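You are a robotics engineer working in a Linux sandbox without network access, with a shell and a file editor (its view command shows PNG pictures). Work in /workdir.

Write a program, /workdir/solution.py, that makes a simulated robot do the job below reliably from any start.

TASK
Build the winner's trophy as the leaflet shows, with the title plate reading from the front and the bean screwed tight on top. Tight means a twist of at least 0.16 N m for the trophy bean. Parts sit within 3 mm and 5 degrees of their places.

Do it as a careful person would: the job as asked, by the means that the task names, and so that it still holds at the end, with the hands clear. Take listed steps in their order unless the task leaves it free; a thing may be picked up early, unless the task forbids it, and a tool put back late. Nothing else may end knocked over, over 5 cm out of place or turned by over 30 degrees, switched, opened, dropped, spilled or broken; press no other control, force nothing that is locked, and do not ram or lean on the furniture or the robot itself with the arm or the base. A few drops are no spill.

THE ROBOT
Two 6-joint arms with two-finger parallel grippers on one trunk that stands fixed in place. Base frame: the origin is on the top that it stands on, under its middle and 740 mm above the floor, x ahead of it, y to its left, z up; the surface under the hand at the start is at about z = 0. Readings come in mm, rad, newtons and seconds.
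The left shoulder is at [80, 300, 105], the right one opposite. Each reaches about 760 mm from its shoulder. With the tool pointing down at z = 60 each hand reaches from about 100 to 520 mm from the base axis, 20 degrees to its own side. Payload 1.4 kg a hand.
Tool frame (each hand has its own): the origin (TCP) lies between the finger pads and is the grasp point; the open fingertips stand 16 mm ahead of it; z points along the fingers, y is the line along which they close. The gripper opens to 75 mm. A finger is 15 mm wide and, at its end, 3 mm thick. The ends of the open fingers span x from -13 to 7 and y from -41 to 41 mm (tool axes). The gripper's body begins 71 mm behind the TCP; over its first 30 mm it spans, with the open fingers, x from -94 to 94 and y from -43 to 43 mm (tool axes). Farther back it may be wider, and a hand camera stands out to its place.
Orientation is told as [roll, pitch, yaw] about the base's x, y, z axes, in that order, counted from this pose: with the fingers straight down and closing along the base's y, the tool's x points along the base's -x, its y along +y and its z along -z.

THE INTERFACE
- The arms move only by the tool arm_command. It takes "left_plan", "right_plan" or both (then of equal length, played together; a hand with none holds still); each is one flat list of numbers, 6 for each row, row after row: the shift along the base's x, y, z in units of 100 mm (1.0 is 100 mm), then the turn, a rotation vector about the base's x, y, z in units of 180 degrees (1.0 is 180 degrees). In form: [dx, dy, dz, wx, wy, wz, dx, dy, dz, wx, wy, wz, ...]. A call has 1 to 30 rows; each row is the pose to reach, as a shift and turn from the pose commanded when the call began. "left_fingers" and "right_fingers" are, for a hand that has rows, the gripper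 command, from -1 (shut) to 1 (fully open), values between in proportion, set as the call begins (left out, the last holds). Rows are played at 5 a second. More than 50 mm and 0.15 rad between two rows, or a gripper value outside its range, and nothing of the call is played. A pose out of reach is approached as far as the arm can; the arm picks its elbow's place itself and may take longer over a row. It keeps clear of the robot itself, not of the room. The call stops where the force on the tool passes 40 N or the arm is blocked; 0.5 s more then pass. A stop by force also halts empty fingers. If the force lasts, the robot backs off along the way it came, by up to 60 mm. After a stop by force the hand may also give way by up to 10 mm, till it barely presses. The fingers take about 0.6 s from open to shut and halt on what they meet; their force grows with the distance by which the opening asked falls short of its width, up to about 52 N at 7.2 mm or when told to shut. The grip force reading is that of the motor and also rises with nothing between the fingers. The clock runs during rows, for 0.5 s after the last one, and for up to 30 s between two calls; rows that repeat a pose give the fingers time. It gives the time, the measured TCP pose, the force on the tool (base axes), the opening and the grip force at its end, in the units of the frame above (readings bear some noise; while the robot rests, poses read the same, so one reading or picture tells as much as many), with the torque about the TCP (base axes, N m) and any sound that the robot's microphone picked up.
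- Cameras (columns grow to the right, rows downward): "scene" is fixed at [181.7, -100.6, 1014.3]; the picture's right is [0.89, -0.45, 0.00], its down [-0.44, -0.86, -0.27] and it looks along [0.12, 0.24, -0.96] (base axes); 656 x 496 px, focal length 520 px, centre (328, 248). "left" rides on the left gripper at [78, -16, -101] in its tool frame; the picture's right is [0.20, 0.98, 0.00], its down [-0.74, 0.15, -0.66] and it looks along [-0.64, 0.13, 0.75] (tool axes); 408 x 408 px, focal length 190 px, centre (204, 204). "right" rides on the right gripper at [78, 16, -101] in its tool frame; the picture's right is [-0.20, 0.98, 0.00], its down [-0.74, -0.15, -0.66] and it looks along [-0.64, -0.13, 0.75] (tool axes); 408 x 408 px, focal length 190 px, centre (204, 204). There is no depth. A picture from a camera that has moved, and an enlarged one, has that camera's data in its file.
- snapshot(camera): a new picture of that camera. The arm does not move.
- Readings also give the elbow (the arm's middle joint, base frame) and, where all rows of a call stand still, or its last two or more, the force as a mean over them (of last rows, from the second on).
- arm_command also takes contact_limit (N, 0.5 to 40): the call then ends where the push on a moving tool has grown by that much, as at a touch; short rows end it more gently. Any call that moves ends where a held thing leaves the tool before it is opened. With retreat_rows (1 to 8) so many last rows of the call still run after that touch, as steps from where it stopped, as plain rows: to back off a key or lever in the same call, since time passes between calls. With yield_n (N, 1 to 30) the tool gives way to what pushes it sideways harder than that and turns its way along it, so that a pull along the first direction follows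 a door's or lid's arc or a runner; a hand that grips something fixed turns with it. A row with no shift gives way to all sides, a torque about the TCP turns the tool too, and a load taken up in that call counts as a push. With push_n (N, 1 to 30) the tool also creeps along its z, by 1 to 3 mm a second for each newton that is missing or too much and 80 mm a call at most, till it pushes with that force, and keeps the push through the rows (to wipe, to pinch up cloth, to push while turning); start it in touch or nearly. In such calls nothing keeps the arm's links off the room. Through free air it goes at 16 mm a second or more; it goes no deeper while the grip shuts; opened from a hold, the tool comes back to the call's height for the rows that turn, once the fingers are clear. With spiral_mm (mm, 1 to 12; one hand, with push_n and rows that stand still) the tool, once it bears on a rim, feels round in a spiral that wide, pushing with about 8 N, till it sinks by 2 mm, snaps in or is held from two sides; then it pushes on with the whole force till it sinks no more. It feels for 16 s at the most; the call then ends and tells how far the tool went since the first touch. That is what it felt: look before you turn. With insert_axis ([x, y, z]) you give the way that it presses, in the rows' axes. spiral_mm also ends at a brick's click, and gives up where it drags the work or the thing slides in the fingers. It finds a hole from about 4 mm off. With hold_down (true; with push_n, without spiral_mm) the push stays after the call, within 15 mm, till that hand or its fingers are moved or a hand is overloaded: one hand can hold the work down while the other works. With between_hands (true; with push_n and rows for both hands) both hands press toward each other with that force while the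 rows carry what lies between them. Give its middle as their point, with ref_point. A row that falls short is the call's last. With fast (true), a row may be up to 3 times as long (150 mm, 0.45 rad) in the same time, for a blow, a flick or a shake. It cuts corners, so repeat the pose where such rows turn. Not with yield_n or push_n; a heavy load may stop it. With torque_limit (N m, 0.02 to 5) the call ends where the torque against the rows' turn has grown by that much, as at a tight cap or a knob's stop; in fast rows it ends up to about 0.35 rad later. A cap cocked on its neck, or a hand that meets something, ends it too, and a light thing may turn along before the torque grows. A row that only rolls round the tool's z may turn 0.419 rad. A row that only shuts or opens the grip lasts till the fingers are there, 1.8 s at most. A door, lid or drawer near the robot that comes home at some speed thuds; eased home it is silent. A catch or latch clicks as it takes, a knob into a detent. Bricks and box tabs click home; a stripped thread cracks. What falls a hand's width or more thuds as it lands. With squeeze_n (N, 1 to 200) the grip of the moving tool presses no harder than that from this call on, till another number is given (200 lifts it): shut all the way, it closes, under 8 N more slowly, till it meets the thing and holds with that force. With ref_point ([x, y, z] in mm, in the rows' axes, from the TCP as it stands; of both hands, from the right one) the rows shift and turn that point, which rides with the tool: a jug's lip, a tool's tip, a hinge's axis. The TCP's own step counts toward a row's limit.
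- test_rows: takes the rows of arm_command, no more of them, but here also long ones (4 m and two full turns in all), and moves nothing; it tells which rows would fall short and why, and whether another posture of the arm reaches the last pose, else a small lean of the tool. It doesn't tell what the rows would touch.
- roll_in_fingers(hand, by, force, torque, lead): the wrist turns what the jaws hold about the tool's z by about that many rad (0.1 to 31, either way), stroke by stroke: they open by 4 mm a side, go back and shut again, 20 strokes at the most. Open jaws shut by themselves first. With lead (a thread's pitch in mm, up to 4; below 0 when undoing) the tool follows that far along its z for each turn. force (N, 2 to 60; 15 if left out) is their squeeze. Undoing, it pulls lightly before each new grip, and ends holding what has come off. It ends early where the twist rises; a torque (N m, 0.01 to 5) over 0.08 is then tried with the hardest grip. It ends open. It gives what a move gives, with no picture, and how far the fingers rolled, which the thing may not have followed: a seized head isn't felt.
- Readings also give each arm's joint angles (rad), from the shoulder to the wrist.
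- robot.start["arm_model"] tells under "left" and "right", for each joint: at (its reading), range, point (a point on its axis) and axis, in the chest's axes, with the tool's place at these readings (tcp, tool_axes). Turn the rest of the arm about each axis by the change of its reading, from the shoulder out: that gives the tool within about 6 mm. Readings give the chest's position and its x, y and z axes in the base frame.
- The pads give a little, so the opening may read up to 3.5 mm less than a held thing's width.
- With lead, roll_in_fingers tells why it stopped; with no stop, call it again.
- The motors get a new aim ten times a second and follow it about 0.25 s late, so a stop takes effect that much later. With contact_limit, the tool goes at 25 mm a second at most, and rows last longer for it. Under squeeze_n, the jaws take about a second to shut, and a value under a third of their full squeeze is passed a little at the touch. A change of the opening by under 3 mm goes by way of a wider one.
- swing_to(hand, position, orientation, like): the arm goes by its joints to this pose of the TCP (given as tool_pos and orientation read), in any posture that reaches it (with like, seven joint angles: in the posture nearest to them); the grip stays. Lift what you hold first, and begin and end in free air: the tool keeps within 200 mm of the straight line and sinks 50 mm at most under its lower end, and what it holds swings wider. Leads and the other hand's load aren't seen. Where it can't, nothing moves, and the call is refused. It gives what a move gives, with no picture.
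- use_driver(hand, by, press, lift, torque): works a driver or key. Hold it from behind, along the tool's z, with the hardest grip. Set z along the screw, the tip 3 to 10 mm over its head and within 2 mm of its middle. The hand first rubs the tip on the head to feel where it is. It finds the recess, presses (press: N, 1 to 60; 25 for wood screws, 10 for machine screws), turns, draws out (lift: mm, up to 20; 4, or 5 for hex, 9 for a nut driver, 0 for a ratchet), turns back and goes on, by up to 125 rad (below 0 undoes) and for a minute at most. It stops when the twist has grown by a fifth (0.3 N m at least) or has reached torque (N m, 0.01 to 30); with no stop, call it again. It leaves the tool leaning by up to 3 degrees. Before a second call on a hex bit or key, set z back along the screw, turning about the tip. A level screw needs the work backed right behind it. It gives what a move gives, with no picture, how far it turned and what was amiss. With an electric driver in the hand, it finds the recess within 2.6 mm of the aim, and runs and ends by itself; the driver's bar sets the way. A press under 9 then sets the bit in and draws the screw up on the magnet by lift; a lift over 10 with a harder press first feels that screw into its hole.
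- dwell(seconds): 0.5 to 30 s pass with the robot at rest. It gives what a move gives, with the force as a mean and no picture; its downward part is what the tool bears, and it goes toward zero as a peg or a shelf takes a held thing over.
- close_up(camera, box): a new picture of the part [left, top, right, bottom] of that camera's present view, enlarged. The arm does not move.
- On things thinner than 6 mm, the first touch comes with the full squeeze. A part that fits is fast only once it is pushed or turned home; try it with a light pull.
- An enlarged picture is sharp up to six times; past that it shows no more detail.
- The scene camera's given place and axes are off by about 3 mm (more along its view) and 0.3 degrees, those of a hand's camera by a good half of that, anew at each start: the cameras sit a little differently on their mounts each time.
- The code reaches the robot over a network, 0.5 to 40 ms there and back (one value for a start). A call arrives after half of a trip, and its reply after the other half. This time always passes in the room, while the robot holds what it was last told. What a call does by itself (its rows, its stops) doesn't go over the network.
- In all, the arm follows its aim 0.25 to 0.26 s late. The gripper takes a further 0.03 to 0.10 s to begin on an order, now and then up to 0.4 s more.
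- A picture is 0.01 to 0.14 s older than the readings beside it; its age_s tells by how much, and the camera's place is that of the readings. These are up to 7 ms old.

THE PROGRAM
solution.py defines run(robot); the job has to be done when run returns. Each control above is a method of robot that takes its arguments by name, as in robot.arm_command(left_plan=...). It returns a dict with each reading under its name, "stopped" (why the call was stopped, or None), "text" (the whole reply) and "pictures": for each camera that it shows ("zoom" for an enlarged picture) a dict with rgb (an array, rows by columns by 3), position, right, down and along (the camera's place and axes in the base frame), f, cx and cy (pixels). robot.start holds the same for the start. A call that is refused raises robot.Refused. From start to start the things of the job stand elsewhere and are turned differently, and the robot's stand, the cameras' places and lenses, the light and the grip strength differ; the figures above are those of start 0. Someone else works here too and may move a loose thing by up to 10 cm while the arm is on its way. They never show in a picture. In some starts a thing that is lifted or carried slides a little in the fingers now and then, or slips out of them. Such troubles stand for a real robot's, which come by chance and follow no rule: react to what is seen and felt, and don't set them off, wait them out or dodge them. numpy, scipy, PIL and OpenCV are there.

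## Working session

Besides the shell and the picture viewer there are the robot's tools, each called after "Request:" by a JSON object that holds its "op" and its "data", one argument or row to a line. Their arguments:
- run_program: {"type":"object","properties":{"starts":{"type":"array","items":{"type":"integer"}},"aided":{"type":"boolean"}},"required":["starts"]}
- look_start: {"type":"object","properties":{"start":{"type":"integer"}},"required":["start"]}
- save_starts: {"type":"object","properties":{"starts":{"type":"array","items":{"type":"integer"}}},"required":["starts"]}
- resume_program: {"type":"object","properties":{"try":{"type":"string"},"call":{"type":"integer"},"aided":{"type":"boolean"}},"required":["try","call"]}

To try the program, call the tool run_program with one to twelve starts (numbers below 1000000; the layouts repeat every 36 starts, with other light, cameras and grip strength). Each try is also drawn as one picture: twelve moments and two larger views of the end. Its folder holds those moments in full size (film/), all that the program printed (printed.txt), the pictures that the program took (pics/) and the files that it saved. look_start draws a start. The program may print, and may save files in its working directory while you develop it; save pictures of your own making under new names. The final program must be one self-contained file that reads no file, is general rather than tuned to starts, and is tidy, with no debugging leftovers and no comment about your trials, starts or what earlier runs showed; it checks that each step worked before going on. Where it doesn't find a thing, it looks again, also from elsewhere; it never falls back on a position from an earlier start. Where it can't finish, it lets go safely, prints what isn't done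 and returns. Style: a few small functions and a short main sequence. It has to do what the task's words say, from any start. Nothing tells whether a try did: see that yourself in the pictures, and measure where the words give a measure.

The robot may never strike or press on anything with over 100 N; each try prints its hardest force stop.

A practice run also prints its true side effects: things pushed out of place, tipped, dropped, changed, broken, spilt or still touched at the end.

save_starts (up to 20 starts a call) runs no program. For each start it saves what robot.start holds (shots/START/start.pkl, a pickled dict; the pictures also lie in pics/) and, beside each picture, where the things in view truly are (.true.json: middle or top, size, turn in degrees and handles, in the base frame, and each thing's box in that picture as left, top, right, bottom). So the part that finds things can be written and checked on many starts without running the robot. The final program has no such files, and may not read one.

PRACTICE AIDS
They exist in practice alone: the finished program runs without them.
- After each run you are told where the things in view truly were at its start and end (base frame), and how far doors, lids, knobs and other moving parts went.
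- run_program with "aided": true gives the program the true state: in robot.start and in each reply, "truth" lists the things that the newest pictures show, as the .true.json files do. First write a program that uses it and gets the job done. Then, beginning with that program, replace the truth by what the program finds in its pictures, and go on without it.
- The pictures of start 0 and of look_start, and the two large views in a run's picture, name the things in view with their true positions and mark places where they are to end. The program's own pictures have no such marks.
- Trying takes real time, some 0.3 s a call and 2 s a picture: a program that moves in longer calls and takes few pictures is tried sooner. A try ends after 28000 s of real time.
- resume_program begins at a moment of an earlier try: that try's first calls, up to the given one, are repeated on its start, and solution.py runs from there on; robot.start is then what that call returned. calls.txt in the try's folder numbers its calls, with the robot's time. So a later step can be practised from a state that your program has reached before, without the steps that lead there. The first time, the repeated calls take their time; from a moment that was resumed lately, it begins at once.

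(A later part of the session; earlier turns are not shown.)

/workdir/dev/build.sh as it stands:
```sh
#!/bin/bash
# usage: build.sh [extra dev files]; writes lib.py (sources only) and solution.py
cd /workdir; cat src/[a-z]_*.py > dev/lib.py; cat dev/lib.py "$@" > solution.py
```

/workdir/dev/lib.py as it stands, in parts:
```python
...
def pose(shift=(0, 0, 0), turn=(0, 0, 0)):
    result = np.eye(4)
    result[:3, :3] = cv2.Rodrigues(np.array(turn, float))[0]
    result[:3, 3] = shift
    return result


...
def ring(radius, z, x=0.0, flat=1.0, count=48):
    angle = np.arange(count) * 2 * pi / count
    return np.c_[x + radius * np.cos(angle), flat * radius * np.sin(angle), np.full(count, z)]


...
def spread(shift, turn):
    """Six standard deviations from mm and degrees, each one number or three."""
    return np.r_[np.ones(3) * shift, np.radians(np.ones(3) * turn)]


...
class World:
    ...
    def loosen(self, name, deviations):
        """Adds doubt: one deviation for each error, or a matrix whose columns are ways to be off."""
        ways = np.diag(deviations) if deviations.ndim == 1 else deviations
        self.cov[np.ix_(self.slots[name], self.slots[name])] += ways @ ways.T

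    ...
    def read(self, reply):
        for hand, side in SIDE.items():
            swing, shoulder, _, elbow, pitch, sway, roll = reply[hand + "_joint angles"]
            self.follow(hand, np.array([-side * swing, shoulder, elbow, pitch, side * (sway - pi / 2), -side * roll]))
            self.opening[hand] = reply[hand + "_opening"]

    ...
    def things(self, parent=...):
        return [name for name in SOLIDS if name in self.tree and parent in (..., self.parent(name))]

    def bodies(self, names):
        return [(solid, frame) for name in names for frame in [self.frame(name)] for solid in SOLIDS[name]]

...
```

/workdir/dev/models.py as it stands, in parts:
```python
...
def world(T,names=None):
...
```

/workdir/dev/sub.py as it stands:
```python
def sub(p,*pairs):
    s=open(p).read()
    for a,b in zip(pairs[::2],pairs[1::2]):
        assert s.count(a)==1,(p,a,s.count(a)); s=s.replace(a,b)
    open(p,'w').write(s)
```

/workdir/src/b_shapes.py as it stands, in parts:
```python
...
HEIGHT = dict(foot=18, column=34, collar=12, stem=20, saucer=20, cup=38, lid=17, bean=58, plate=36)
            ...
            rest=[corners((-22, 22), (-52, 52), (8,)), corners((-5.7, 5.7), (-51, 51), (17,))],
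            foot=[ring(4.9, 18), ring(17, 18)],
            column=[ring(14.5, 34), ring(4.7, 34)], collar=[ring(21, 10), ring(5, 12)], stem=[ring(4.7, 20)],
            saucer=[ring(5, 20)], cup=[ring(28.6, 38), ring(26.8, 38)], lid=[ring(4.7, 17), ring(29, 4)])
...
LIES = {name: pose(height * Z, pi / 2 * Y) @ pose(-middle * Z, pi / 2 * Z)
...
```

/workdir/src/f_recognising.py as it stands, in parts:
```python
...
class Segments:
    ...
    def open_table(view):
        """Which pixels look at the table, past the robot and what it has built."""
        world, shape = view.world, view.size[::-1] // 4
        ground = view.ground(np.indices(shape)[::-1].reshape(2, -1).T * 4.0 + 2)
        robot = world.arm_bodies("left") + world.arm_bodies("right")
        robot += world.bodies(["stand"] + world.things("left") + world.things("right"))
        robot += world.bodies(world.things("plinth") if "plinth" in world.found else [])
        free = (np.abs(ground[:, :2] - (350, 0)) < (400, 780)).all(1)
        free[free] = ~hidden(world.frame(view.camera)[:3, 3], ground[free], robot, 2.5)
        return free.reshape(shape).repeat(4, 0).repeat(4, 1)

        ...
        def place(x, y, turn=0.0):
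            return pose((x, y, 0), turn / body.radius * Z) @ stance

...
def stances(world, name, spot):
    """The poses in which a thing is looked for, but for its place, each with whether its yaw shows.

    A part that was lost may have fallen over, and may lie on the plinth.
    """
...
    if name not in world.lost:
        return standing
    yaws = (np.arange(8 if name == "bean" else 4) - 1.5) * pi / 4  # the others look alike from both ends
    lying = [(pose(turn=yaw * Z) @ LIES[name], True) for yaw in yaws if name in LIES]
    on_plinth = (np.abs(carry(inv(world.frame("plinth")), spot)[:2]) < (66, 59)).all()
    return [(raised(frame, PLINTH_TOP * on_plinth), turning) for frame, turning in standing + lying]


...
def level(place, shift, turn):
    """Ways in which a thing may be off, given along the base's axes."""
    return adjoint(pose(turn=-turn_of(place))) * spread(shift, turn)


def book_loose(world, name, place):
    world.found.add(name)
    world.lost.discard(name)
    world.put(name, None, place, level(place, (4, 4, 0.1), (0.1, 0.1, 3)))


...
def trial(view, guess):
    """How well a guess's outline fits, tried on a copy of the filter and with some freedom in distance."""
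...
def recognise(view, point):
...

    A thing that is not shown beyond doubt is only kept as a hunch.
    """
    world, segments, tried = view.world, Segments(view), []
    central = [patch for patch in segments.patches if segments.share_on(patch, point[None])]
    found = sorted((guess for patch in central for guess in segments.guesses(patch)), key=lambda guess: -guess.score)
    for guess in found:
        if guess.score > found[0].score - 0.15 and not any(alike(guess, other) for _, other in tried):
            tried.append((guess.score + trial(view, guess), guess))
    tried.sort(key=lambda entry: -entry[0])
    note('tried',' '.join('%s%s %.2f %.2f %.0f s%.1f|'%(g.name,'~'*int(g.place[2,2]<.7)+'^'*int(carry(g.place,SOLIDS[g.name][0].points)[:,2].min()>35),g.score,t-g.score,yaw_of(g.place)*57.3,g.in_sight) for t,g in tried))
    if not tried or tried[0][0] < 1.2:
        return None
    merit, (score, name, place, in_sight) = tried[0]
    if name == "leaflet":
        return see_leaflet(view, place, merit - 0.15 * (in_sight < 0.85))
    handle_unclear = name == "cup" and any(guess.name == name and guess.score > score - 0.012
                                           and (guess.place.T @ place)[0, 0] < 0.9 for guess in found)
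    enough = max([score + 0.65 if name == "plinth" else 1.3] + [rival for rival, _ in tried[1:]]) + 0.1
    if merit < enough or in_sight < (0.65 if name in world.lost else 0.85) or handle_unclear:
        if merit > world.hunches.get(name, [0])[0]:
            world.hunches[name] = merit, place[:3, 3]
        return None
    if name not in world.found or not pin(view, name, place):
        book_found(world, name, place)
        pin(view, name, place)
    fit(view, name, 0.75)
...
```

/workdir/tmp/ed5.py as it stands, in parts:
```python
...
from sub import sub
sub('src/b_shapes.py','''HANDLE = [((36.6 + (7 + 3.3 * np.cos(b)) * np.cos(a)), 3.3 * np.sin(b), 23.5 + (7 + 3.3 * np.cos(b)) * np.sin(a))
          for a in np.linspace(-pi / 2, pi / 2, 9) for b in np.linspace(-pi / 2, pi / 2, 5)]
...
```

```bash
cd /workdir; cat > tmp/e.py <<'EOF'
import sys; sys.path.insert(0,'dev')
from sub import sub
sub('src/b_shapes.py',
'''            foot=[ring(4.9, 18), ring(17, 18)],
            column=[ring(14.5, 34), ring(4.7, 34)], collar=[ring(21, 10), ring(5, 12)], stem=[ring(4.7, 20)],
            saucer=[ring(5, 20)], cup=[ring(28.6, 38), ring(26.8, 38)], lid=[ring(4.7, 17), ring(29, 4)])
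# How a part that has fallen over lies: along x, with its middle over the origin.
LIES = {name: pose(height * Z, pi / 2 * Y) @ pose(-middle * Z, pi / 2 * Z)
        for name, height, middle in (("column", 17, 17), ("stem", 13, 10), ("bean", 12, 31))}
''','''            foot=[ring(4.9, 18), ring(17, 18), ring(4.9, 0)],
            column=[ring(radius, z) for radius in (14.5, 4.7) for z in (0, 34)],
            collar=[ring(21, 10), ring(5, 12)], stem=[ring(4.7, 20), ring(4.7, 0)], saucer=[ring(5, 20)],
            cup=[ring(28.6, 38), ring(26.8, 38), ring(4.9, 0)], lid=[ring(4.7, 17), ring(29, 4), ring(4.7, 0)])
# How a part that has fallen over lies: on its side, along x and with its middle over the origin, or upturned.
LIES = {name: pose(height * Z, pi / 2 * Y) @ pose(-middle * Z, pi / 2 * Z)
        for name, height, middle in (("column", 17, 17), ("stem", 13, 10), ("bean", 12, 31))}
LIES |= {name: pose(HEIGHT[name] * Z, pi * Y) @ pose(turn=pi / 4 * Z) for name in ("foot", "cup", "lid")}
''')
sub('src/f_recognising.py',
'''        """Which pixels look at the table, past the robot and what it has built."""''','''        """Which pixels look at the table, past the robot and what it has built; for a lost part, past the others too."""''',
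'''        free = (np.abs(ground''','''        robot += world.bodies(world.found & set(world.things(None)) - {"plinth", "leaflet"} if world.lost else [])
        free = (np.abs(ground''',
'''    yaws = (np.arange(8 if name == "bean" else 4) - 1.5) * pi / 4  # the others look alike from both ends
    lying = [(pose(turn=yaw * Z) @ LIES[name], True) for yaw in yaws if name in LIES]
''','''    count = dict(foot=1, lid=1, column=4, stem=4, cup=8, bean=8).get(name, 0)  # column and stem look alike from both ends
    lying = [(pose(turn=(step - 1.5) * pi / 4 * Z) @ LIES[name], count > 1) for step in range(count)]
''',
'''    book_loose(world, name, place)
    world.loosen(name, spread((40, 40, 8), (3, 3, 4)) if name == "leaflet" else level(place, (40, 40, 0), (0, 0, 4)))
''','''    height, lean = (8, 3) if name == "leaflet" else (HH, LL) if name in world.lost else (0, 0)
    book_loose(world, name, place)
    world.loosen(name, level(place, (40, 40, height), (lean, lean, 4)))
''',
'''            tried.append((guess.score + trial(view, guess), guess))
''','''            upturned = guess.place[2, 2] < -0.7  # that shows few edges, which fit too easily
            tried.append((guess.score + trial(view, guess) - HANDICAP * upturned, guess))
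''',
'''[rival for rival, _ in tried[1:]]) + 0.1''','''[rival for rival, _ in tried[1:]]) + 0.1''')
s=open('src/f_recognising.py').read().replace('Guess = ','import os; HH,LL,HANDICAP=eval(os.environ.get("PAR","0,0,0"))\nGuess = ',1); open('src/f_recognising.py','w').write(s)
EOF
python tmp/e.py; dev/build.sh; export OMP_NUM_THREADS=1
PAR=0,0,0 python dev/fall1.py "name in ('foot','lid','cup') and t['centre'][2]<62" > tmp/f1.txt & PAR=2,5,0 python dev/fall1.py "name in ('foot','lid','cup') and t['centre'][2]<62" > tmp/f2.txt; wait; paste -d'\n' <(cut -c1-135 tmp/f1.txt) <(cut -c1-135 tmp/f2.txt | sed 's/^.\{16\}/                /') | sed 's/ s1.0//g; s/ [0-9]s / /' | grep -v '^-.* s .*None *$' | grep -v 'None *$'
```

```text
-     108 164 s foot t0 z9 -> None  foot 0.98 0.91 0| foot~ 0.98 0.82 68|
                foot t0 z9 -> None  foot 0.98 0.91 0| foot~ 0.98 0.82 68|
ok    108 167 r foot t0 z9 -> foot t0 e2 foot 0.96 0.92 0| foot~ 0.89 0.82 68|
                foot t0 z9 -> foot t0 e2 foot 0.96 0.92 0| foot~ 0.89 0.82 68|
ok    108 171 l foot t0 z9 -> foot t0 e2 foot 0.94 0.90 0| foot~ 0.87 0.81 68|
                foot t0 z9 -> foot t0 e2 foot 0.94 0.88 0| foot~ 0.87 0.81 68|
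-     108 296 s cup t57 z20 -> None  cup~ 0.76 0.33 -177 s0.8| cup 0.78 0.30 175 s0.8| foot 0.67 0.33 0 s0.8|
                cup t57 z20 -> None  cup 0.78 0.33 175 s0.8| cup~ 0.76 0.33 -177 s0.8| foot 0.67 0.33 0 s0.8|
-     108 299 l cup t57 z20 -> None  cup~ 0.81 0.40 -163 s0.6| cup 0.85 0.36 169 s0.8|
                cup t57 z20 -> None  cup 0.85 0.43 169 s0.8| cup~ 0.81 0.39 -163 s0.6|
-     108 303 r cup t57 z20 -> None  cup~ 0.85 0.21 173 s0.7| cup 0.85 0.18 65 s0.6| foot 0.78 0.17 0 s0.8| saucer 0.70 0.21 0 s0.5|
                cup t57 z20 -> None  cup~ 0.85 0.30 173 s0.7| cup 0.85 0.24 65 s0.6| foot 0.78 0.17 0 s0.8| saucer 0.70 0.21 0 s0.5|
-     108 321 s lid t0 z9 -> None  lid 0.91 0.93 0| lid~ 0.91 0.91 68|
                lid t0 z9 -> None  lid 0.91 0.93 0| lid~ 0.91 0.90 68|
-     108 325 r lid t0 z9 -> None  lid~ 0.94 0.91 68| lid 0.98 0.86 0|
                lid t0 z9 -> None  lid~ 0.94 0.91 68| lid 0.98 0.84 0|
-     108 329 l lid t0 z9 -> None  lid 0.98 0.90 0| lid~ 0.94 0.90 68|
                lid t0 z9 -> None  lid 0.98 0.90 0| lid~ 0.94 0.90 68|
ok    109 116 r foot t0 z9 -> foot t0 e3 foot 0.98 0.88 0| foot~ 0.95 0.76 68|
                foot t0 z9 -> foot t0 e3 foot 0.98 0.89 0| foot~ 0.95 0.76 68|
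ok    109 120 r foot t0 z9 -> foot t0 e2 foot 0.99 0.88 0| foot~ 0.95 0.77 68|
                foot t0 z9 -> foot t0 e2 foot 0.99 0.88 0| foot~ 0.95 0.77 68|
-     109 222 s cup t0 z19 -> None  cup 0.97 0.58 -50 s0.9| cup~ 0.93 0.62 -57 s0.9|
                cup t0 z19 -> None  cup 0.97 0.61 -50 s0.9| cup~ 0.93 0.63 -57 s0.9|
-     109 225 r cup t0 z19 -> None  cup~ 0.91 0.50 -55 s0.8| cup 0.97 0.41 -50 s0.8| saucer 0.84 0.27 0 s0.7|
                cup t0 z19 -> None  cup 0.97 0.49 -50 s0.8| cup~ 0.91 0.50 -55 s0.8| saucer 0.84 0.27 0 s0.7|
-     109 230 l cup t0 z19 -> None  cup 0.93 0.84 -50 s0.9| cup~ 0.85 0.29 -50|
                cup t0 z19 -> None  cup 0.93 0.84 -50 s0.9| cup~ 0.85 0.44 -50|
ok    111 111 s foot t180 z9 -> foot t180 e2 foot~ 0.91 0.79 68| plinth 0.81 0.71 0 s0.6| foot 0.92 0.48 0| cup 0.78 0.52 
                foot t180 z9 -> foot t179 e3 foot~ 0.91 0.79 68| plinth 0.81 0.71 0 s0.6| foot 0.92 0.47 0| cup 0.78 0.52 
ok    111 115 r foot t180 z9 -> foot t180 e2 foot~ 0.98 0.80 68| foot 0.96 0.40 0|
                foot t180 z9 -> foot t179 e2 foot~ 0.98 0.80 68| foot 0.96 0.33 0|
-     111 120 l foot t180 z9 -> None  rest 0.38 0.00 131 s0.5|
                foot t180 z9 -> None  rest 0.38 0.00 131 s0.5|
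ok    111 245 s cup t0 z19 -> cup t0 e4 cup 0.92 0.91 -178| cup~ 0.88 0.48 -180|
                cup t0 z19 -> cup t1 e7 cup 0.92 0.91 -178| cup~ 0.88 0.60 -180|
ok    111 248 r cup t0 z19 -> cup t0 e6 cup 0.95 0.89 -179| cup~ 0.82 0.53 -177|
                cup t0 z19 -> cup t1 e7 cup 0.95 0.89 -179| cup~ 0.82 0.60 -177|
ok    111 253 l cup t0 z19 -> cup t0 e7 cup 0.97 0.78 -180| cup~ 0.87 0.41 -179|
                cup t0 z19 -> cup t0 e7 cup 0.97 0.78 -180| cup~ 0.87 0.47 -179|
-     111 272 s lid t32 z40 -> None  lid~ 0.84 0.53 68| lid 0.83 0.47 0|
                lid t32 z40 -> lid t0 e35 lid 0.83 0.59 0| lid~ 0.84 0.47 68|
-     111 276 r lid t32 z40 -> None  lid~ 0.55 0.55 68| plinth 0.60 0.14 153 s0.5| rest 0.58 0.13 -33 s0.8|
                lid t32 z40 -> None  lid~ 0.55 0.56 68| plinth 0.60 0.14 153 s0.5| rest 0.58 0.13 -33 s0.8|
ok    112 207 s cup t0 z19 -> cup t0 e12 cup 0.94 0.86 -91| cup~ 0.89 0.39 -99|
                cup t0 z19 -> cup t1 e11 cup 0.94 0.86 -91| cup~ 0.89 0.36 -99|
ok    112 210 l cup t0 z19 -> cup t0 e11 cup 0.95 0.88 -93| cup~ 0.84 0.59 -98|
                cup t0 z19 -> cup t1 e10 cup 0.95 0.89 -93| cup~ 0.84 0.54 -98|
ok    112 214 r cup t0 z19 -> cup t0 e10 cup 0.95 0.62 -92| cup~ 0.85 0.37 -94|
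                cup t0 z19 -> cup t0 e10 cup 0.95 0.63 -92| cup~ 0.85 0.43 -94|
-     112 233 s lid t9 z13 -> None  lid 0.98 0.92 0 s0.9| lid~ 0.98 0.91 68 s0.9|
                lid t9 z13 -> None  lid 0.98 0.92 0 s0.9| lid~ 0.98 0.91 68 s0.9|
WRONG 112 237 l lid t9 z13 -> lid t180 e8 lid~ 0.96 0.91 68 s0.9| lid 0.94 0.75 0 s0.9|
                lid t9 z13 -> lid t173 e7 lid~ 0.96 0.91 68 s0.9| lid 0.94 0.75 0 s0.9|
-     112 241 r lid t9 z13 -> None  lid 0.92 0.90 0 s0.9| lid~ 0.92 0.90 68 s0.9|
                lid t9 z13 -> None  lid 0.92 0.90 0 s0.9| lid~ 0.92 0.90 68 s0.9|
ok    113 99 s foot t0 z9 -> foot t0 e7 foot 0.97 0.90 0| foot~ 0.97 0.79 68| cup 0.84 0.42 -17|
                oot t0 z9 -> foot t0 e7 foot 0.97 0.90 0| foot~ 0.97 0.78 68| cup 0.84 0.42 -17|
-     113 102 r foot t0 z9 -> None  foot 0.98 0.81 0| foot~ 0.94 0.79 68|
                foot t0 z9 -> None  foot 0.98 0.82 0| foot~ 0.94 0.83 68|
ok    113 107 l foot t0 z9 -> foot t0 e7 foot 0.97 0.93 0| foot~ 0.93 0.86 68|
                foot t0 z9 -> foot t0 e7 foot 0.97 0.94 0| foot~ 0.93 0.87 68|
-     113 218 s cup t57 z26 -> None  cup~ 0.85 0.43 -54| cup 0.85 0.40 -49|
                cup t57 z26 -> None  cup~ 0.85 0.46 -54| cup 0.85 0.36 -49|
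-     113 221 r cup t57 z26 -> None  cup 0.83 0.35 -33 s0.9| cup~ 0.77 0.35 -38 s0.9| plinth 0.73 0.32 -32 s0.8| plinth 0.75 0.17 63
                cup t57 z26 -> None  cup~ 0.77 0.49 -38 s0.9| cup 0.83 0.42 -33 s0.9| plinth 0.73 0.32 -32 s0.8| plinth 0.75 0.17 63
-     113 225 l cup t57 z26 -> None  cup~ 0.85 0.44 -61| cup 0.85 0.21 -60|
                cup t57 z26 -> None  cup~ 0.85 0.43 -61| cup 0.85 0.24 -60|
-     114 365 s cup t39 z31 -> None  plinth 0.80 0.76 2 s0.8| cup~ 0.83 0.58 163| cup 0.82 0.37 157| foot 0.73 0.41 0
                cup t39 z31 -> None  plinth 0.80 0.76 2 s0.8| cup~ 0.83 0.53 163| cup 0.82 0.41 157| foot 0.73 0.41 0
-     114 369 l cup t39 z31 -> None  foot 0.77 0.36 0| cup 0.77 0.29 4| cup~ 0.80 0.20 6|
                cup t39 z31 -> None  foot 0.77 0.36 0| cup 0.77 0.30 4| cup~ 0.80 0.17 6|
-     114 374 r cup t39 z31 -> None  plinth 0.90 0.30 -144 s0.6|
                cup t39 z31 -> None  plinth 0.90 0.30 -144 s0.6|
ok    114 396 l lid t180 z9 -> lid t179 e8 lid~ 0.98 0.91 68| lid 0.92 0.78 0|
                lid t180 z9 -> lid t177 e10 lid~ 0.98 0.91 68| lid 0.92 0.78 0|
ok    114 400 l lid t180 z9 -> lid t179 e8 lid~ 0.98 0.89 68| lid 0.92 0.75 0|
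                lid t180 z9 -> lid t177 e9 lid~ 0.98 0.90 68| lid 0.92 0.75 0|
ok    115 218 s cup t0 z19 -> cup t0 e12 cup 0.92 0.85 56| cup~ 0.89 0.71 60|
                cup t0 z19 -> None  cup 0.92 0.81 56| cup~ 0.89 0.77 60|
ok    115 222 l cup t0 z19 -> cup t0 e12 cup 0.95 0.90 57| cup~ 0.85 0.63 63|
                cup t0 z19 -> cup t1 e11 cup 0.95 0.89 57| cup~ 0.85 0.47 63|
-     115 227 r cup t0 z19 -> None  cup 0.58 0.78 -75| rest 0.64 0.51 1 s0.5|
                cup t0 z19 -> None  cup 0.58 0.76 -75| rest 0.64 0.51 1 s0.5|
-     116 266 s lid t0 z9 -> None  lid~ 0.99 0.88 68 s0.5| lid 0.98 0.84 0 s0.5|
                lid t0 z9 -> None  lid~ 0.99 0.90 68 s0.5| lid 0.98 0.87 0 s0.5|
-     116 269 r lid t0 z9 -> None  lid 0.98 0.89 0| lid~ 0.93 0.90 68 s0.9|
                lid t0 z9 -> None  lid 0.98 0.90 0| lid~ 0.93 0.90 68 s0.9|
-     116 273 r lid t0 z9 -> None  lid 0.99 0.89 0| lid~ 0.93 0.92 68 s0.9|
                lid t0 z9 -> None  lid 0.99 0.90 0| lid~ 0.93 0.92 68 s0.9|
-     117 114 s foot t0 z9 -> None  foot 0.98 0.75 0| foot~ 0.99 0.70 68| cup 0.85 0.32 -19|
                foot t0 z9 -> None  foot~ 0.99 0.80 68| foot 0.98 0.76 0| cup 0.85 0.32 -19|
ok    117 118 r foot t0 z9 -> foot t0 e2 foot 0.99 0.81 0| foot~ 0.95 0.64 68|
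                foot t0 z9 -> foot t0 e1 foot 0.99 0.80 0| foot~ 0.95 0.64 68|
ok    117 122 l foot t0 z9 -> foot t0 e3 foot 0.96 0.92 0| foot~ 0.91 0.82 68|
                foot t0 z9 -> foot t1 e3 foot 0.96 0.92 0| foot~ 0.91 0.81 68|
ok    118 102 s foot t180 z9 -> foot t180 e6 foot~ 0.95 0.81 68| foot 0.95 0.53 0| cup 0.85 0.49 27|
                foot t180 z9 -> foot t179 e6 foot~ 0.95 0.81 68| foot 0.95 0.54 0| cup 0.85 0.49 27|
ok    118 105 l foot t180 z9 -> foot t180 e6 foot~ 0.95 0.79 68| foot 0.93 0.48 0|
                foot t180 z9 -> foot t179 e6 foot~ 0.95 0.80 68| foot 0.93 0.48 0|
ok    118 109 r foot t180 z9 -> foot t180 e7 foot~ 0.98 0.85 68| foot 0.97 0.59 0|
                foot t180 z9 -> foot t180 e7 foot~ 0.98 0.85 68| foot 0.97 0.60 0|
-     118 241 s lid t0 z9 -> None  lid~ 0.99 0.91 68| lid 0.98 0.84 0|
                lid t0 z9 -> None  lid~ 0.99 0.91 68| lid 0.98 0.84 0|
-     118 244 r lid t0 z9 -> None  lid~ 0.93 0.90 68| lid 0.98 0.85 0|
                lid t0 z9 -> None  lid 0.98 0.86 0| lid~ 0.93 0.90 68|
-     118 248 l lid t0 z9 -> None  lid 0.98 0.86 0| lid~ 0.90 0.89 68|
                lid t0 z9 -> None  lid 0.98 0.85 0| lid~ 0.90 0.89 68|
23 64
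22 64
```

```bash
cd /workdir && ls && diff -ru src_bak4 src; wc -l src/*
```

```text
dev
pics
runs
shots
solution.py
src
src_bak1
src_bak2
src_bak3
src_bak4
start0
tmp
diff -ru src_bak4/b_shapes.py src/b_shapes.py
--- src_bak4/b_shapes.py	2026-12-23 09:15:26.379634440 +0000
+++ src/b_shapes.py	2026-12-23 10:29:18.784027852 +0000
@@ -30,10 +30,12 @@
 RIMS = dict(plinth=[corners((SLOT_X - 6, SLOT_X + 6), (-50, 50), (51,)), ring(2.9, ROD_TOP, ROD_X)],
             plate=[corners((-1.5, 1.5), ys, zs) for ys, zs in (((-45, 45), (36,)), ((45,), (0, 36)), ((-45,), (0, 36)))],
             rest=[corners((-22, 22), (-52, 52), (8,)), corners((-5.7, 5.7), (-51, 51), (17,))],
-            foot=[ring(4.9, 18), ring(17, 18)],
-            column=[ring(14.5, 34), ring(4.7, 34)], collar=[ring(21, 10), ring(5, 12)], stem=[ring(4.7, 20)],
-            saucer=[ring(5, 20)], cup=[ring(28.6, 38), ring(26.8, 38)], lid=[ring(4.7, 17), ring(29, 4)])
-# How a part that has fallen over lies: along x, with its middle over the origin.
+            foot=[ring(4.9, 18), ring(17, 18), ring(4.9, 0)],
+            column=[ring(radius, z) for radius in (14.5, 4.7) for z in (0, 34)],
+            collar=[ring(21, 10), ring(5, 12)], stem=[ring(4.7, 20), ring(4.7, 0)], saucer=[ring(5, 20)],
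+            cup=[ring(28.6, 38), ring(26.8, 38), ring(4.9, 0)], lid=[ring(4.7, 17), ring(29, 4), ring(4.7, 0)])
+# How a part that has fallen over lies: on its side, along x and with its middle over the origin, or upturned.
 LIES = {name: pose(height * Z, pi / 2 * Y) @ pose(-middle * Z, pi / 2 * Z)
         for name, height, middle in (("column", 17, 17), ("stem", 13, 10), ("bean", 12, 31))}
+LIES |= {name: pose(HEIGHT[name] * Z, pi * Y) @ pose(turn=pi / 4 * Z) for name in ("foot", "cup", "lid")}
 
diff -ru src_bak4/f_recognising.py src/f_recognising.py
--- src_bak4/f_recognising.py	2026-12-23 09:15:26.379810267 +0000
+++ src/f_recognising.py	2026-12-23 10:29:18.785127794 +0000
@@ -8,6 +8,7 @@
                   bean=np.arange(3) * pi / 3)
 MARBLE_TOP = corners((-65, 65), (-58, 58), (PLINTH_TOP,))  # the plinth's sides mirror the table
 SLOT_RAILS = corners((SLOT_X - 4, SLOT_X + 4), np.linspace(-45, 45, 7), (50,))
+import os; HH,LL,HANDICAP=eval(os.environ.get("PAR","0,0,0"))
 Guess = collections.namedtuple("Guess", "score name place in_sight")
 
 
@@ -31,12 +32,13 @@
 
     @staticmethod
     def open_table(view):
-        """Which pixels look at the table, past the robot and what it has built."""
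+        """Which pixels look at the table, past the robot and what it has built; for a lost part, past the others too."""
         world, shape = view.world, view.size[::-1] // 4
         ground = view.ground(np.indices(shape)[::-1].reshape(2, -1).T * 4.0 + 2)
         robot = world.arm_bodies("left") + world.arm_bodies("right")
         robot += world.bodies(["stand"] + world.things("left") + world.things("right"))
         robot += world.bodies(world.things("plinth") if "plinth" in world.found else [])
+        robot += world.bodies(world.found & set(world.things(None)) - {"plinth", "leaflet"} if world.lost else [])
         free = (np.abs(ground[:, :2] - (350, 0)) < (400, 780)).all(1)
         free[free] = ~hidden(world.frame(view.camera)[:3, 3], ground[free], robot, 2.5)
         return free.reshape(shape).repeat(4, 0).repeat(4, 1)
@@ -106,8 +108,8 @@
     standing = [(pose(turn=yaw * Z), name in FIRST_YAWS) for yaw in FIRST_YAWS.get(name, [0])]
     if name not in world.lost:
         return standing
-    yaws = (np.arange(8 if name == "bean" else 4) - 1.5) * pi / 4  # the others look alike from both ends
-    lying = [(pose(turn=yaw * Z) @ LIES[name], True) for yaw in yaws if name in LIES]
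+    count = dict(foot=1, lid=1, column=4, stem=4, cup=8, bean=8).get(name, 0)  # column and stem look alike from both ends
+    lying = [(pose(turn=(step - 1.5) * pi / 4 * Z) @ LIES[name], count > 1) for step in range(count)]
     on_plinth = (np.abs(carry(inv(world.frame("plinth")), spot)[:2]) < (66, 59)).all()
     return [(raised(frame, PLINTH_TOP * on_plinth), turning) for frame, turning in standing + lying]
 
@@ -137,8 +139,9 @@
         place = place @ pose(turn=pi * Z * (place[0, 0] < 0))
         if "plate" not in world.tree:
             world.put("plate", "rest", pose(8 * Z), spread((0.3, 0.7, 0.2), (0.1, 1, 0.2)))
+    height, lean = (8, 3) if name == "leaflet" else (HH, LL) if name in world.lost else (0, 0)
     book_loose(world, name, place)
-    world.loosen(name, spread((40, 40, 8), (3, 3, 4)) if name == "leaflet" else level(place, (40, 40, 0), (0, 0, 4)))
+    world.loosen(name, level(place, (40, 40, height), (lean, lean, 4)))
 
 
 def pin(view, name, place):
@@ -195,7 +198,8 @@
     found = sorted((guess for patch in central for guess in segments.guesses(patch)), key=lambda guess: -guess.score)
     for guess in found:
         if guess.score > found[0].score - 0.15 and not any(alike(guess, other) for _, other in tried):
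-            tried.append((guess.score + trial(view, guess), guess))
+            upturned = guess.place[2, 2] < -0.7  # that shows few edges, which fit too easily
+            tried.append((guess.score + trial(view, guess) - HANDICAP * upturned, guess))
     tried.sort(key=lambda entry: -entry[0])
     note('tried',' '.join('%s%s %.2f %.2f %.0f s%.1f|'%(g.name,'~'*int(g.place[2,2]<.7)+'^'*int(carry(g.place,SOLIDS[g.name][0].points)[:,2].min()>35),g.score,t-g.score,yaw_of(g.place)*57.3,g.in_sight) for t,g in tried))
     if not tried or tried[0][0] < 1.2:
@@ -206,7 +210,7 @@
     handle_unclear = name == "cup" and any(guess.name == name and guess.score > score - 0.012
                                            and (guess.place.T @ place)[0, 0] < 0.9 for guess in found)
     enough = max([score + 0.65 if name == "plinth" else 1.3] + [rival for rival, _ in tried[1:]]) + 0.1
-    if merit < enough or in_sight < 0.85 or handle_unclear:
+    if merit < enough or in_sight < (0.65 if name in world.lost else 0.85) or handle_unclear:
         if merit > world.hunches.get(name, [0])[0]:
             world.hunches[name] = merit, place[:3, 3]
         return None
  121 src/a_geometry.py
   41 src/b_shapes.py
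   94 src/c_arms.py
  142 src/d_world.py
  202 src/e_outlines.py
  236 src/f_recognising.py
  214 src/g_motion.py
  138 src/h_views.py
  229 src/i_plans.py
  282 src/j_steps.py
  195 src/k_job.py
 1894 total
```

```bash
cd /workdir && cp -r src src_upturned_experiment && cp src_bak4/b_shapes.py src/b_shapes.py && cp src_bak4/f_recognising.py src/f_recognising.py && python - <<'E'
import sys; sys.path.insert(0,'dev')
from sub import sub
sub('src/f_recognising.py',
'''        """Which pixels look at the table, past the robot and what it has built."""''',
'''        """Which pixels look at the table, past the robot and what it has built; for a lost part, past the others too."""''',
'''        robot += world.bodies(world.things("plinth") if "plinth" in world.found else [])
''','''        robot += world.bodies(world.things("plinth") if "plinth" in world.found else [])
        robot += world.bodies(world.found & set(world.things(None)) - {"plinth", "leaflet"} if world.lost else [])
''',
'in_sight < 0.85 or handle_unclear','in_sight < (0.65 if name in world.lost else 0.85) or handle_unclear')
E
diff -ru src_bak4 src; cat dev/build.sh; cat dev/hooks.py; cat dev/full.py; cat dev/dryall.sh
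```

```text
diff -ru src_bak4/f_recognising.py src/f_recognising.py
--- src_bak4/f_recognising.py	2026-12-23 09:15:26.379810267 +0000
+++ src/f_recognising.py	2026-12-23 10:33:03.615306730 +0000
@@ -31,12 +31,13 @@
 
     @staticmethod
     def open_table(view):
-        """Which pixels look at the table, past the robot and what it has built."""
+        """Which pixels look at the table, past the robot and what it has built; for a lost part, past the others too."""
         world, shape = view.world, view.size[::-1] // 4
         ground = view.ground(np.indices(shape)[::-1].reshape(2, -1).T * 4.0 + 2)
         robot = world.arm_bodies("left") + world.arm_bodies("right")
         robot += world.bodies(["stand"] + world.things("left") + world.things("right"))
         robot += world.bodies(world.things("plinth") if "plinth" in world.found else [])
+        robot += world.bodies(world.found & set(world.things(None)) - {"plinth", "leaflet"} if world.lost else [])
         free = (np.abs(ground[:, :2] - (350, 0)) < (400, 780)).all(1)
         free[free] = ~hidden(world.frame(view.camera)[:3, 3], ground[free], robot, 2.5)
         return free.reshape(shape).repeat(4, 0).repeat(4, 1)
@@ -206,7 +207,7 @@
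     handle_unclear = name == "cup" and any(guess.name == name and guess.score > score - 0.012
                                            and (guess.place.T @ place)[0, 0] < 0.9 for guess in found)
     enough = max([score + 0.65 if name == "plinth" else 1.3] + [rival for rival, _ in tried[1:]]) + 0.1
-    if merit < enough or in_sight < 0.85 or handle_unclear:
+    if merit < enough or in_sight < (0.65 if name in world.lost else 0.85) or handle_unclear:
         if merit > world.hunches.get(name, [0])[0]:
             world.hunches[name] = merit, place[:3, 3]
         return None
#!/bin/bash
# usage: build.sh [extra dev files]; writes lib.py (sources only) and solution.py
cd /workdir; cat src/[a-z]_*.py > dev/lib.py; cat dev/lib.py "$@" > solution.py
# ======== development hooks
import pickle, time, traceback
np.set_printoptions(precision=2,suppress=True,linewidth=170)
LOG=[]; NOTES=open('notes.txt','w'); SHOTS=[]; TRUTH={}; NCALL=[0]
def note(*a): print('[%d]'%NCALL[0],*a,file=NOTES,flush=True)
_call=Rig.call
def call(self,control,**k):
    r=_call(self,control,**k); NCALL[0]+=1
    for t in r.get('truth') or []: TRUTH[t['name'].split()[-1]]=t
    e={a:b for a,b in r.items() if a not in('pictures','text')}; e['pics']={c:{a:b for a,b in p.items() if a!='rgb'} for c,p in (r.get('pictures') or {}).items()}
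    LOG.append(dict(n=NCALL[0],control=control,args=k,r=e,tree={n:(v[0],self.world.frame(n)) for n,v in self.world.tree.items()} if e['pics'] else None,hands={h:self.world.frame(h) for h in SIDE}))
    if r.get('stopped'): note('STOPPED',r['stopped'])
    for a in r:
        if 'reach' in a or 'sound' in a or 'heard' in a or 'clear' in a: note('!!',a,r[a])
    return r
Rig.call=call
_fit=fit
def fit(view,name,needed=0.6):
    w=view.world; mid=lambda: carry(w.frame(name),(0,0,HEIGHT.get(name,20)/2)); rel=lambda: carry(inv(w.frame(view.camera)),mid())
    a=rel(); s=_fit(view,name,needed); b=rel()
    if s and needed<=1:
        ray=a/norm(a); d=b-a; LOG[-1].setdefault('fits',[]).append((name,s,s>=needed)); LOG[-1]['after']={n:(v[0],w.frame(n)) for n,v in w.tree.items()}
        note('   fit',view.camera[:-7],name,'share %.2f side %.1f depth %.1f (d %.0f f %.0f)'%(s,norm(d-ray*(d@ray)),d@ray,norm(a),view.focal))
        if not hasattr(view,'im'): view.im=view.rgb.copy(); SHOTS.append((NCALL[0],view.im))
        sp,_=outline(view,name,9)
        for p in view.project(carry(w.frame(name),sp))[0]: cv2.circle(view.im,(int(p[0]*16-8),int(p[1]*16-8)),16,(0,255,0) if s>=needed else (255,0,0),-1,cv2.LINE_AA,4)
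    return s
def put_truth(w,T,sp=spread((4,4,.1),(.1,.1,3))):
    for n,t in T.items():
        yaw=radians(t['yaw']+(90 if n in('plinth','plate','rest','leaflet') else 0)); F=pose([*t['centre'][:2],8 if n=='plate' else 0],yaw*Z)
        w.put(n,None,F@pose(-10*X) if n=='cup' else F,sp); w.found.add(n)
    if 'rest' in T: w.put('plate','rest',pose(8*Z),spread((.3,.7,.2),(.1,1,.2)))
def finish(robot):
    st={a:b for a,b in robot.start.items() if a!='pictures'}; st['pictures']=robot.start['pictures']
    pickle.dump(dict(start=st,log=LOG,shots=[(n,cv2.imencode('.jpg',im[...,::-1],[1,88])[1]) for n,im in SHOTS]),open('log.pkl','wb'))
DEBUG=True
def brief(n): t=TRUTH.get(n); return t and '<%s %s y%.0f t%.0f>'%(n,' '.join('%.0f'%c for c in t['centre']),t['yaw'],t['tilt'])
def force(rig,h): return np.array(rig.reply.get(h+'_mean force',rig.reply[h+'_contact_force']))
STATES={}
def save_state(rig,tag):
    rig.play('left',[rig.drives['left'].aim],touching=True)
    d=dict(world=rig.world.__dict__,drives={h:d.__dict__ for h,d in rig.drives.items()},n=NCALL[0],truth=dict(TRUTH),lenses={k:dict(rgb=np.zeros((*v.size[::-1],3),np.uint8),f=v.focal,cx=v.centre[0],cy=v.centre[1]) for k,v in rig.lenses.items()},extra={k:v for k,v in rig.__dict__.items() if k not in('robot','reply','world','drives','lenses')})
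    import zlib; open('state_%s_%d.pkl'%(tag,NCALL[0]),'wb').write(zlib.compress(pickle.dumps(d))); note('SAVED',tag,rig.reply['time'])
def load_state(robot):
    import zlib,base64; d=pickle.loads(zlib.decompress(base64.b64decode(STATE))); rig=Rig.__new__(Rig); rig.robot,rig.reply=robot,robot.start
    rig.world=World.__new__(World); rig.world.__dict__.update(d['world']); rig.drives={}
    for h,v in d['drives'].items(): rig.drives[h]=Drive.__new__(Drive); rig.drives[h].__dict__.update(v)
    rig.lenses={k:View(rig.world,k,p) for k,p in d['lenses'].items()}; NCALL[0]=d['n']; TRUTH.update(d['truth']); rig.__dict__.update(d['extra'])
    note('RESUMED',robot.start['time'],[np.abs(World(dict(robot.start,pictures={c:dict(position=[0,0,0],right=X,down=Y,along=Z) for c in('left','right','scene')})).motors[h]-rig.world.motors[h]).max() for h in SIDE]); return rig
def guarded(body):
    def run(robot):
        for t in robot.start.get('truth') or []: TRUTH[t['name'].split()[-1]]=t
        try: body(robot)
        except Exception: traceback.print_exc(limit=-4)
        finally: finish(robot)
    return run
_build_in=build_in; _survey=survey
def errs(w):
    out=[]
    for n,t in TRUTH.items():
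        if n in w.found and not w.parent(n) and n in TINTS:
            yaw=radians(t['yaw']+(90 if n in('plinth','plate','rest','leaflet') else 0)); F=pose([*t['centre'][:2],0],yaw*Z); F=F@pose(-10*X) if n=='cup' else F
            out.append('%s(%.0f%s)'%(n,norm((w.frame(n)-F)[:2,3]),'/%.0f'%(wrap(yaw_of(w.frame(n))-yaw)*57.3) if n in FIRST_YAWS else ''))
    return ' '.join(out)
def survey(rig):
    _survey(rig); note('SURVEYED',errs(rig.world),'wall %.0f'%(time.time()-T0)); save_state(rig,'survey')
def build_in(rig,name):
    _build_in(rig,name); note('DONE',name,'wall %.0f'%(time.time()-T0)); save_state(rig,name)
_look_round=look_round
def look_round(rig,camera):
    r=_look_round(rig,camera); note('ROUND',camera,sorted(r),'| hunches',{k:np.round(v[1][:2]).tolist() for k,v in rig.world.hunches.items() if k not in rig.world.found},'|',errs(rig.world)); return r
T0=time.time()
run=guarded(run)
#!/bin/bash
cd /workdir; export OMP_NUM_THREADS=1; cat src/[a-z]_*.py > dev/lib.py
timeout 1200 python dev/dry.py $(seq 0 2 35) > tmp/d0.txt 2>&1 & timeout 1200 python dev/dry.py $(seq 1 2 35) > tmp/d1.txt 2>&1; wait; cat tmp/d0.txt tmp/d1.txt | sort -n
```

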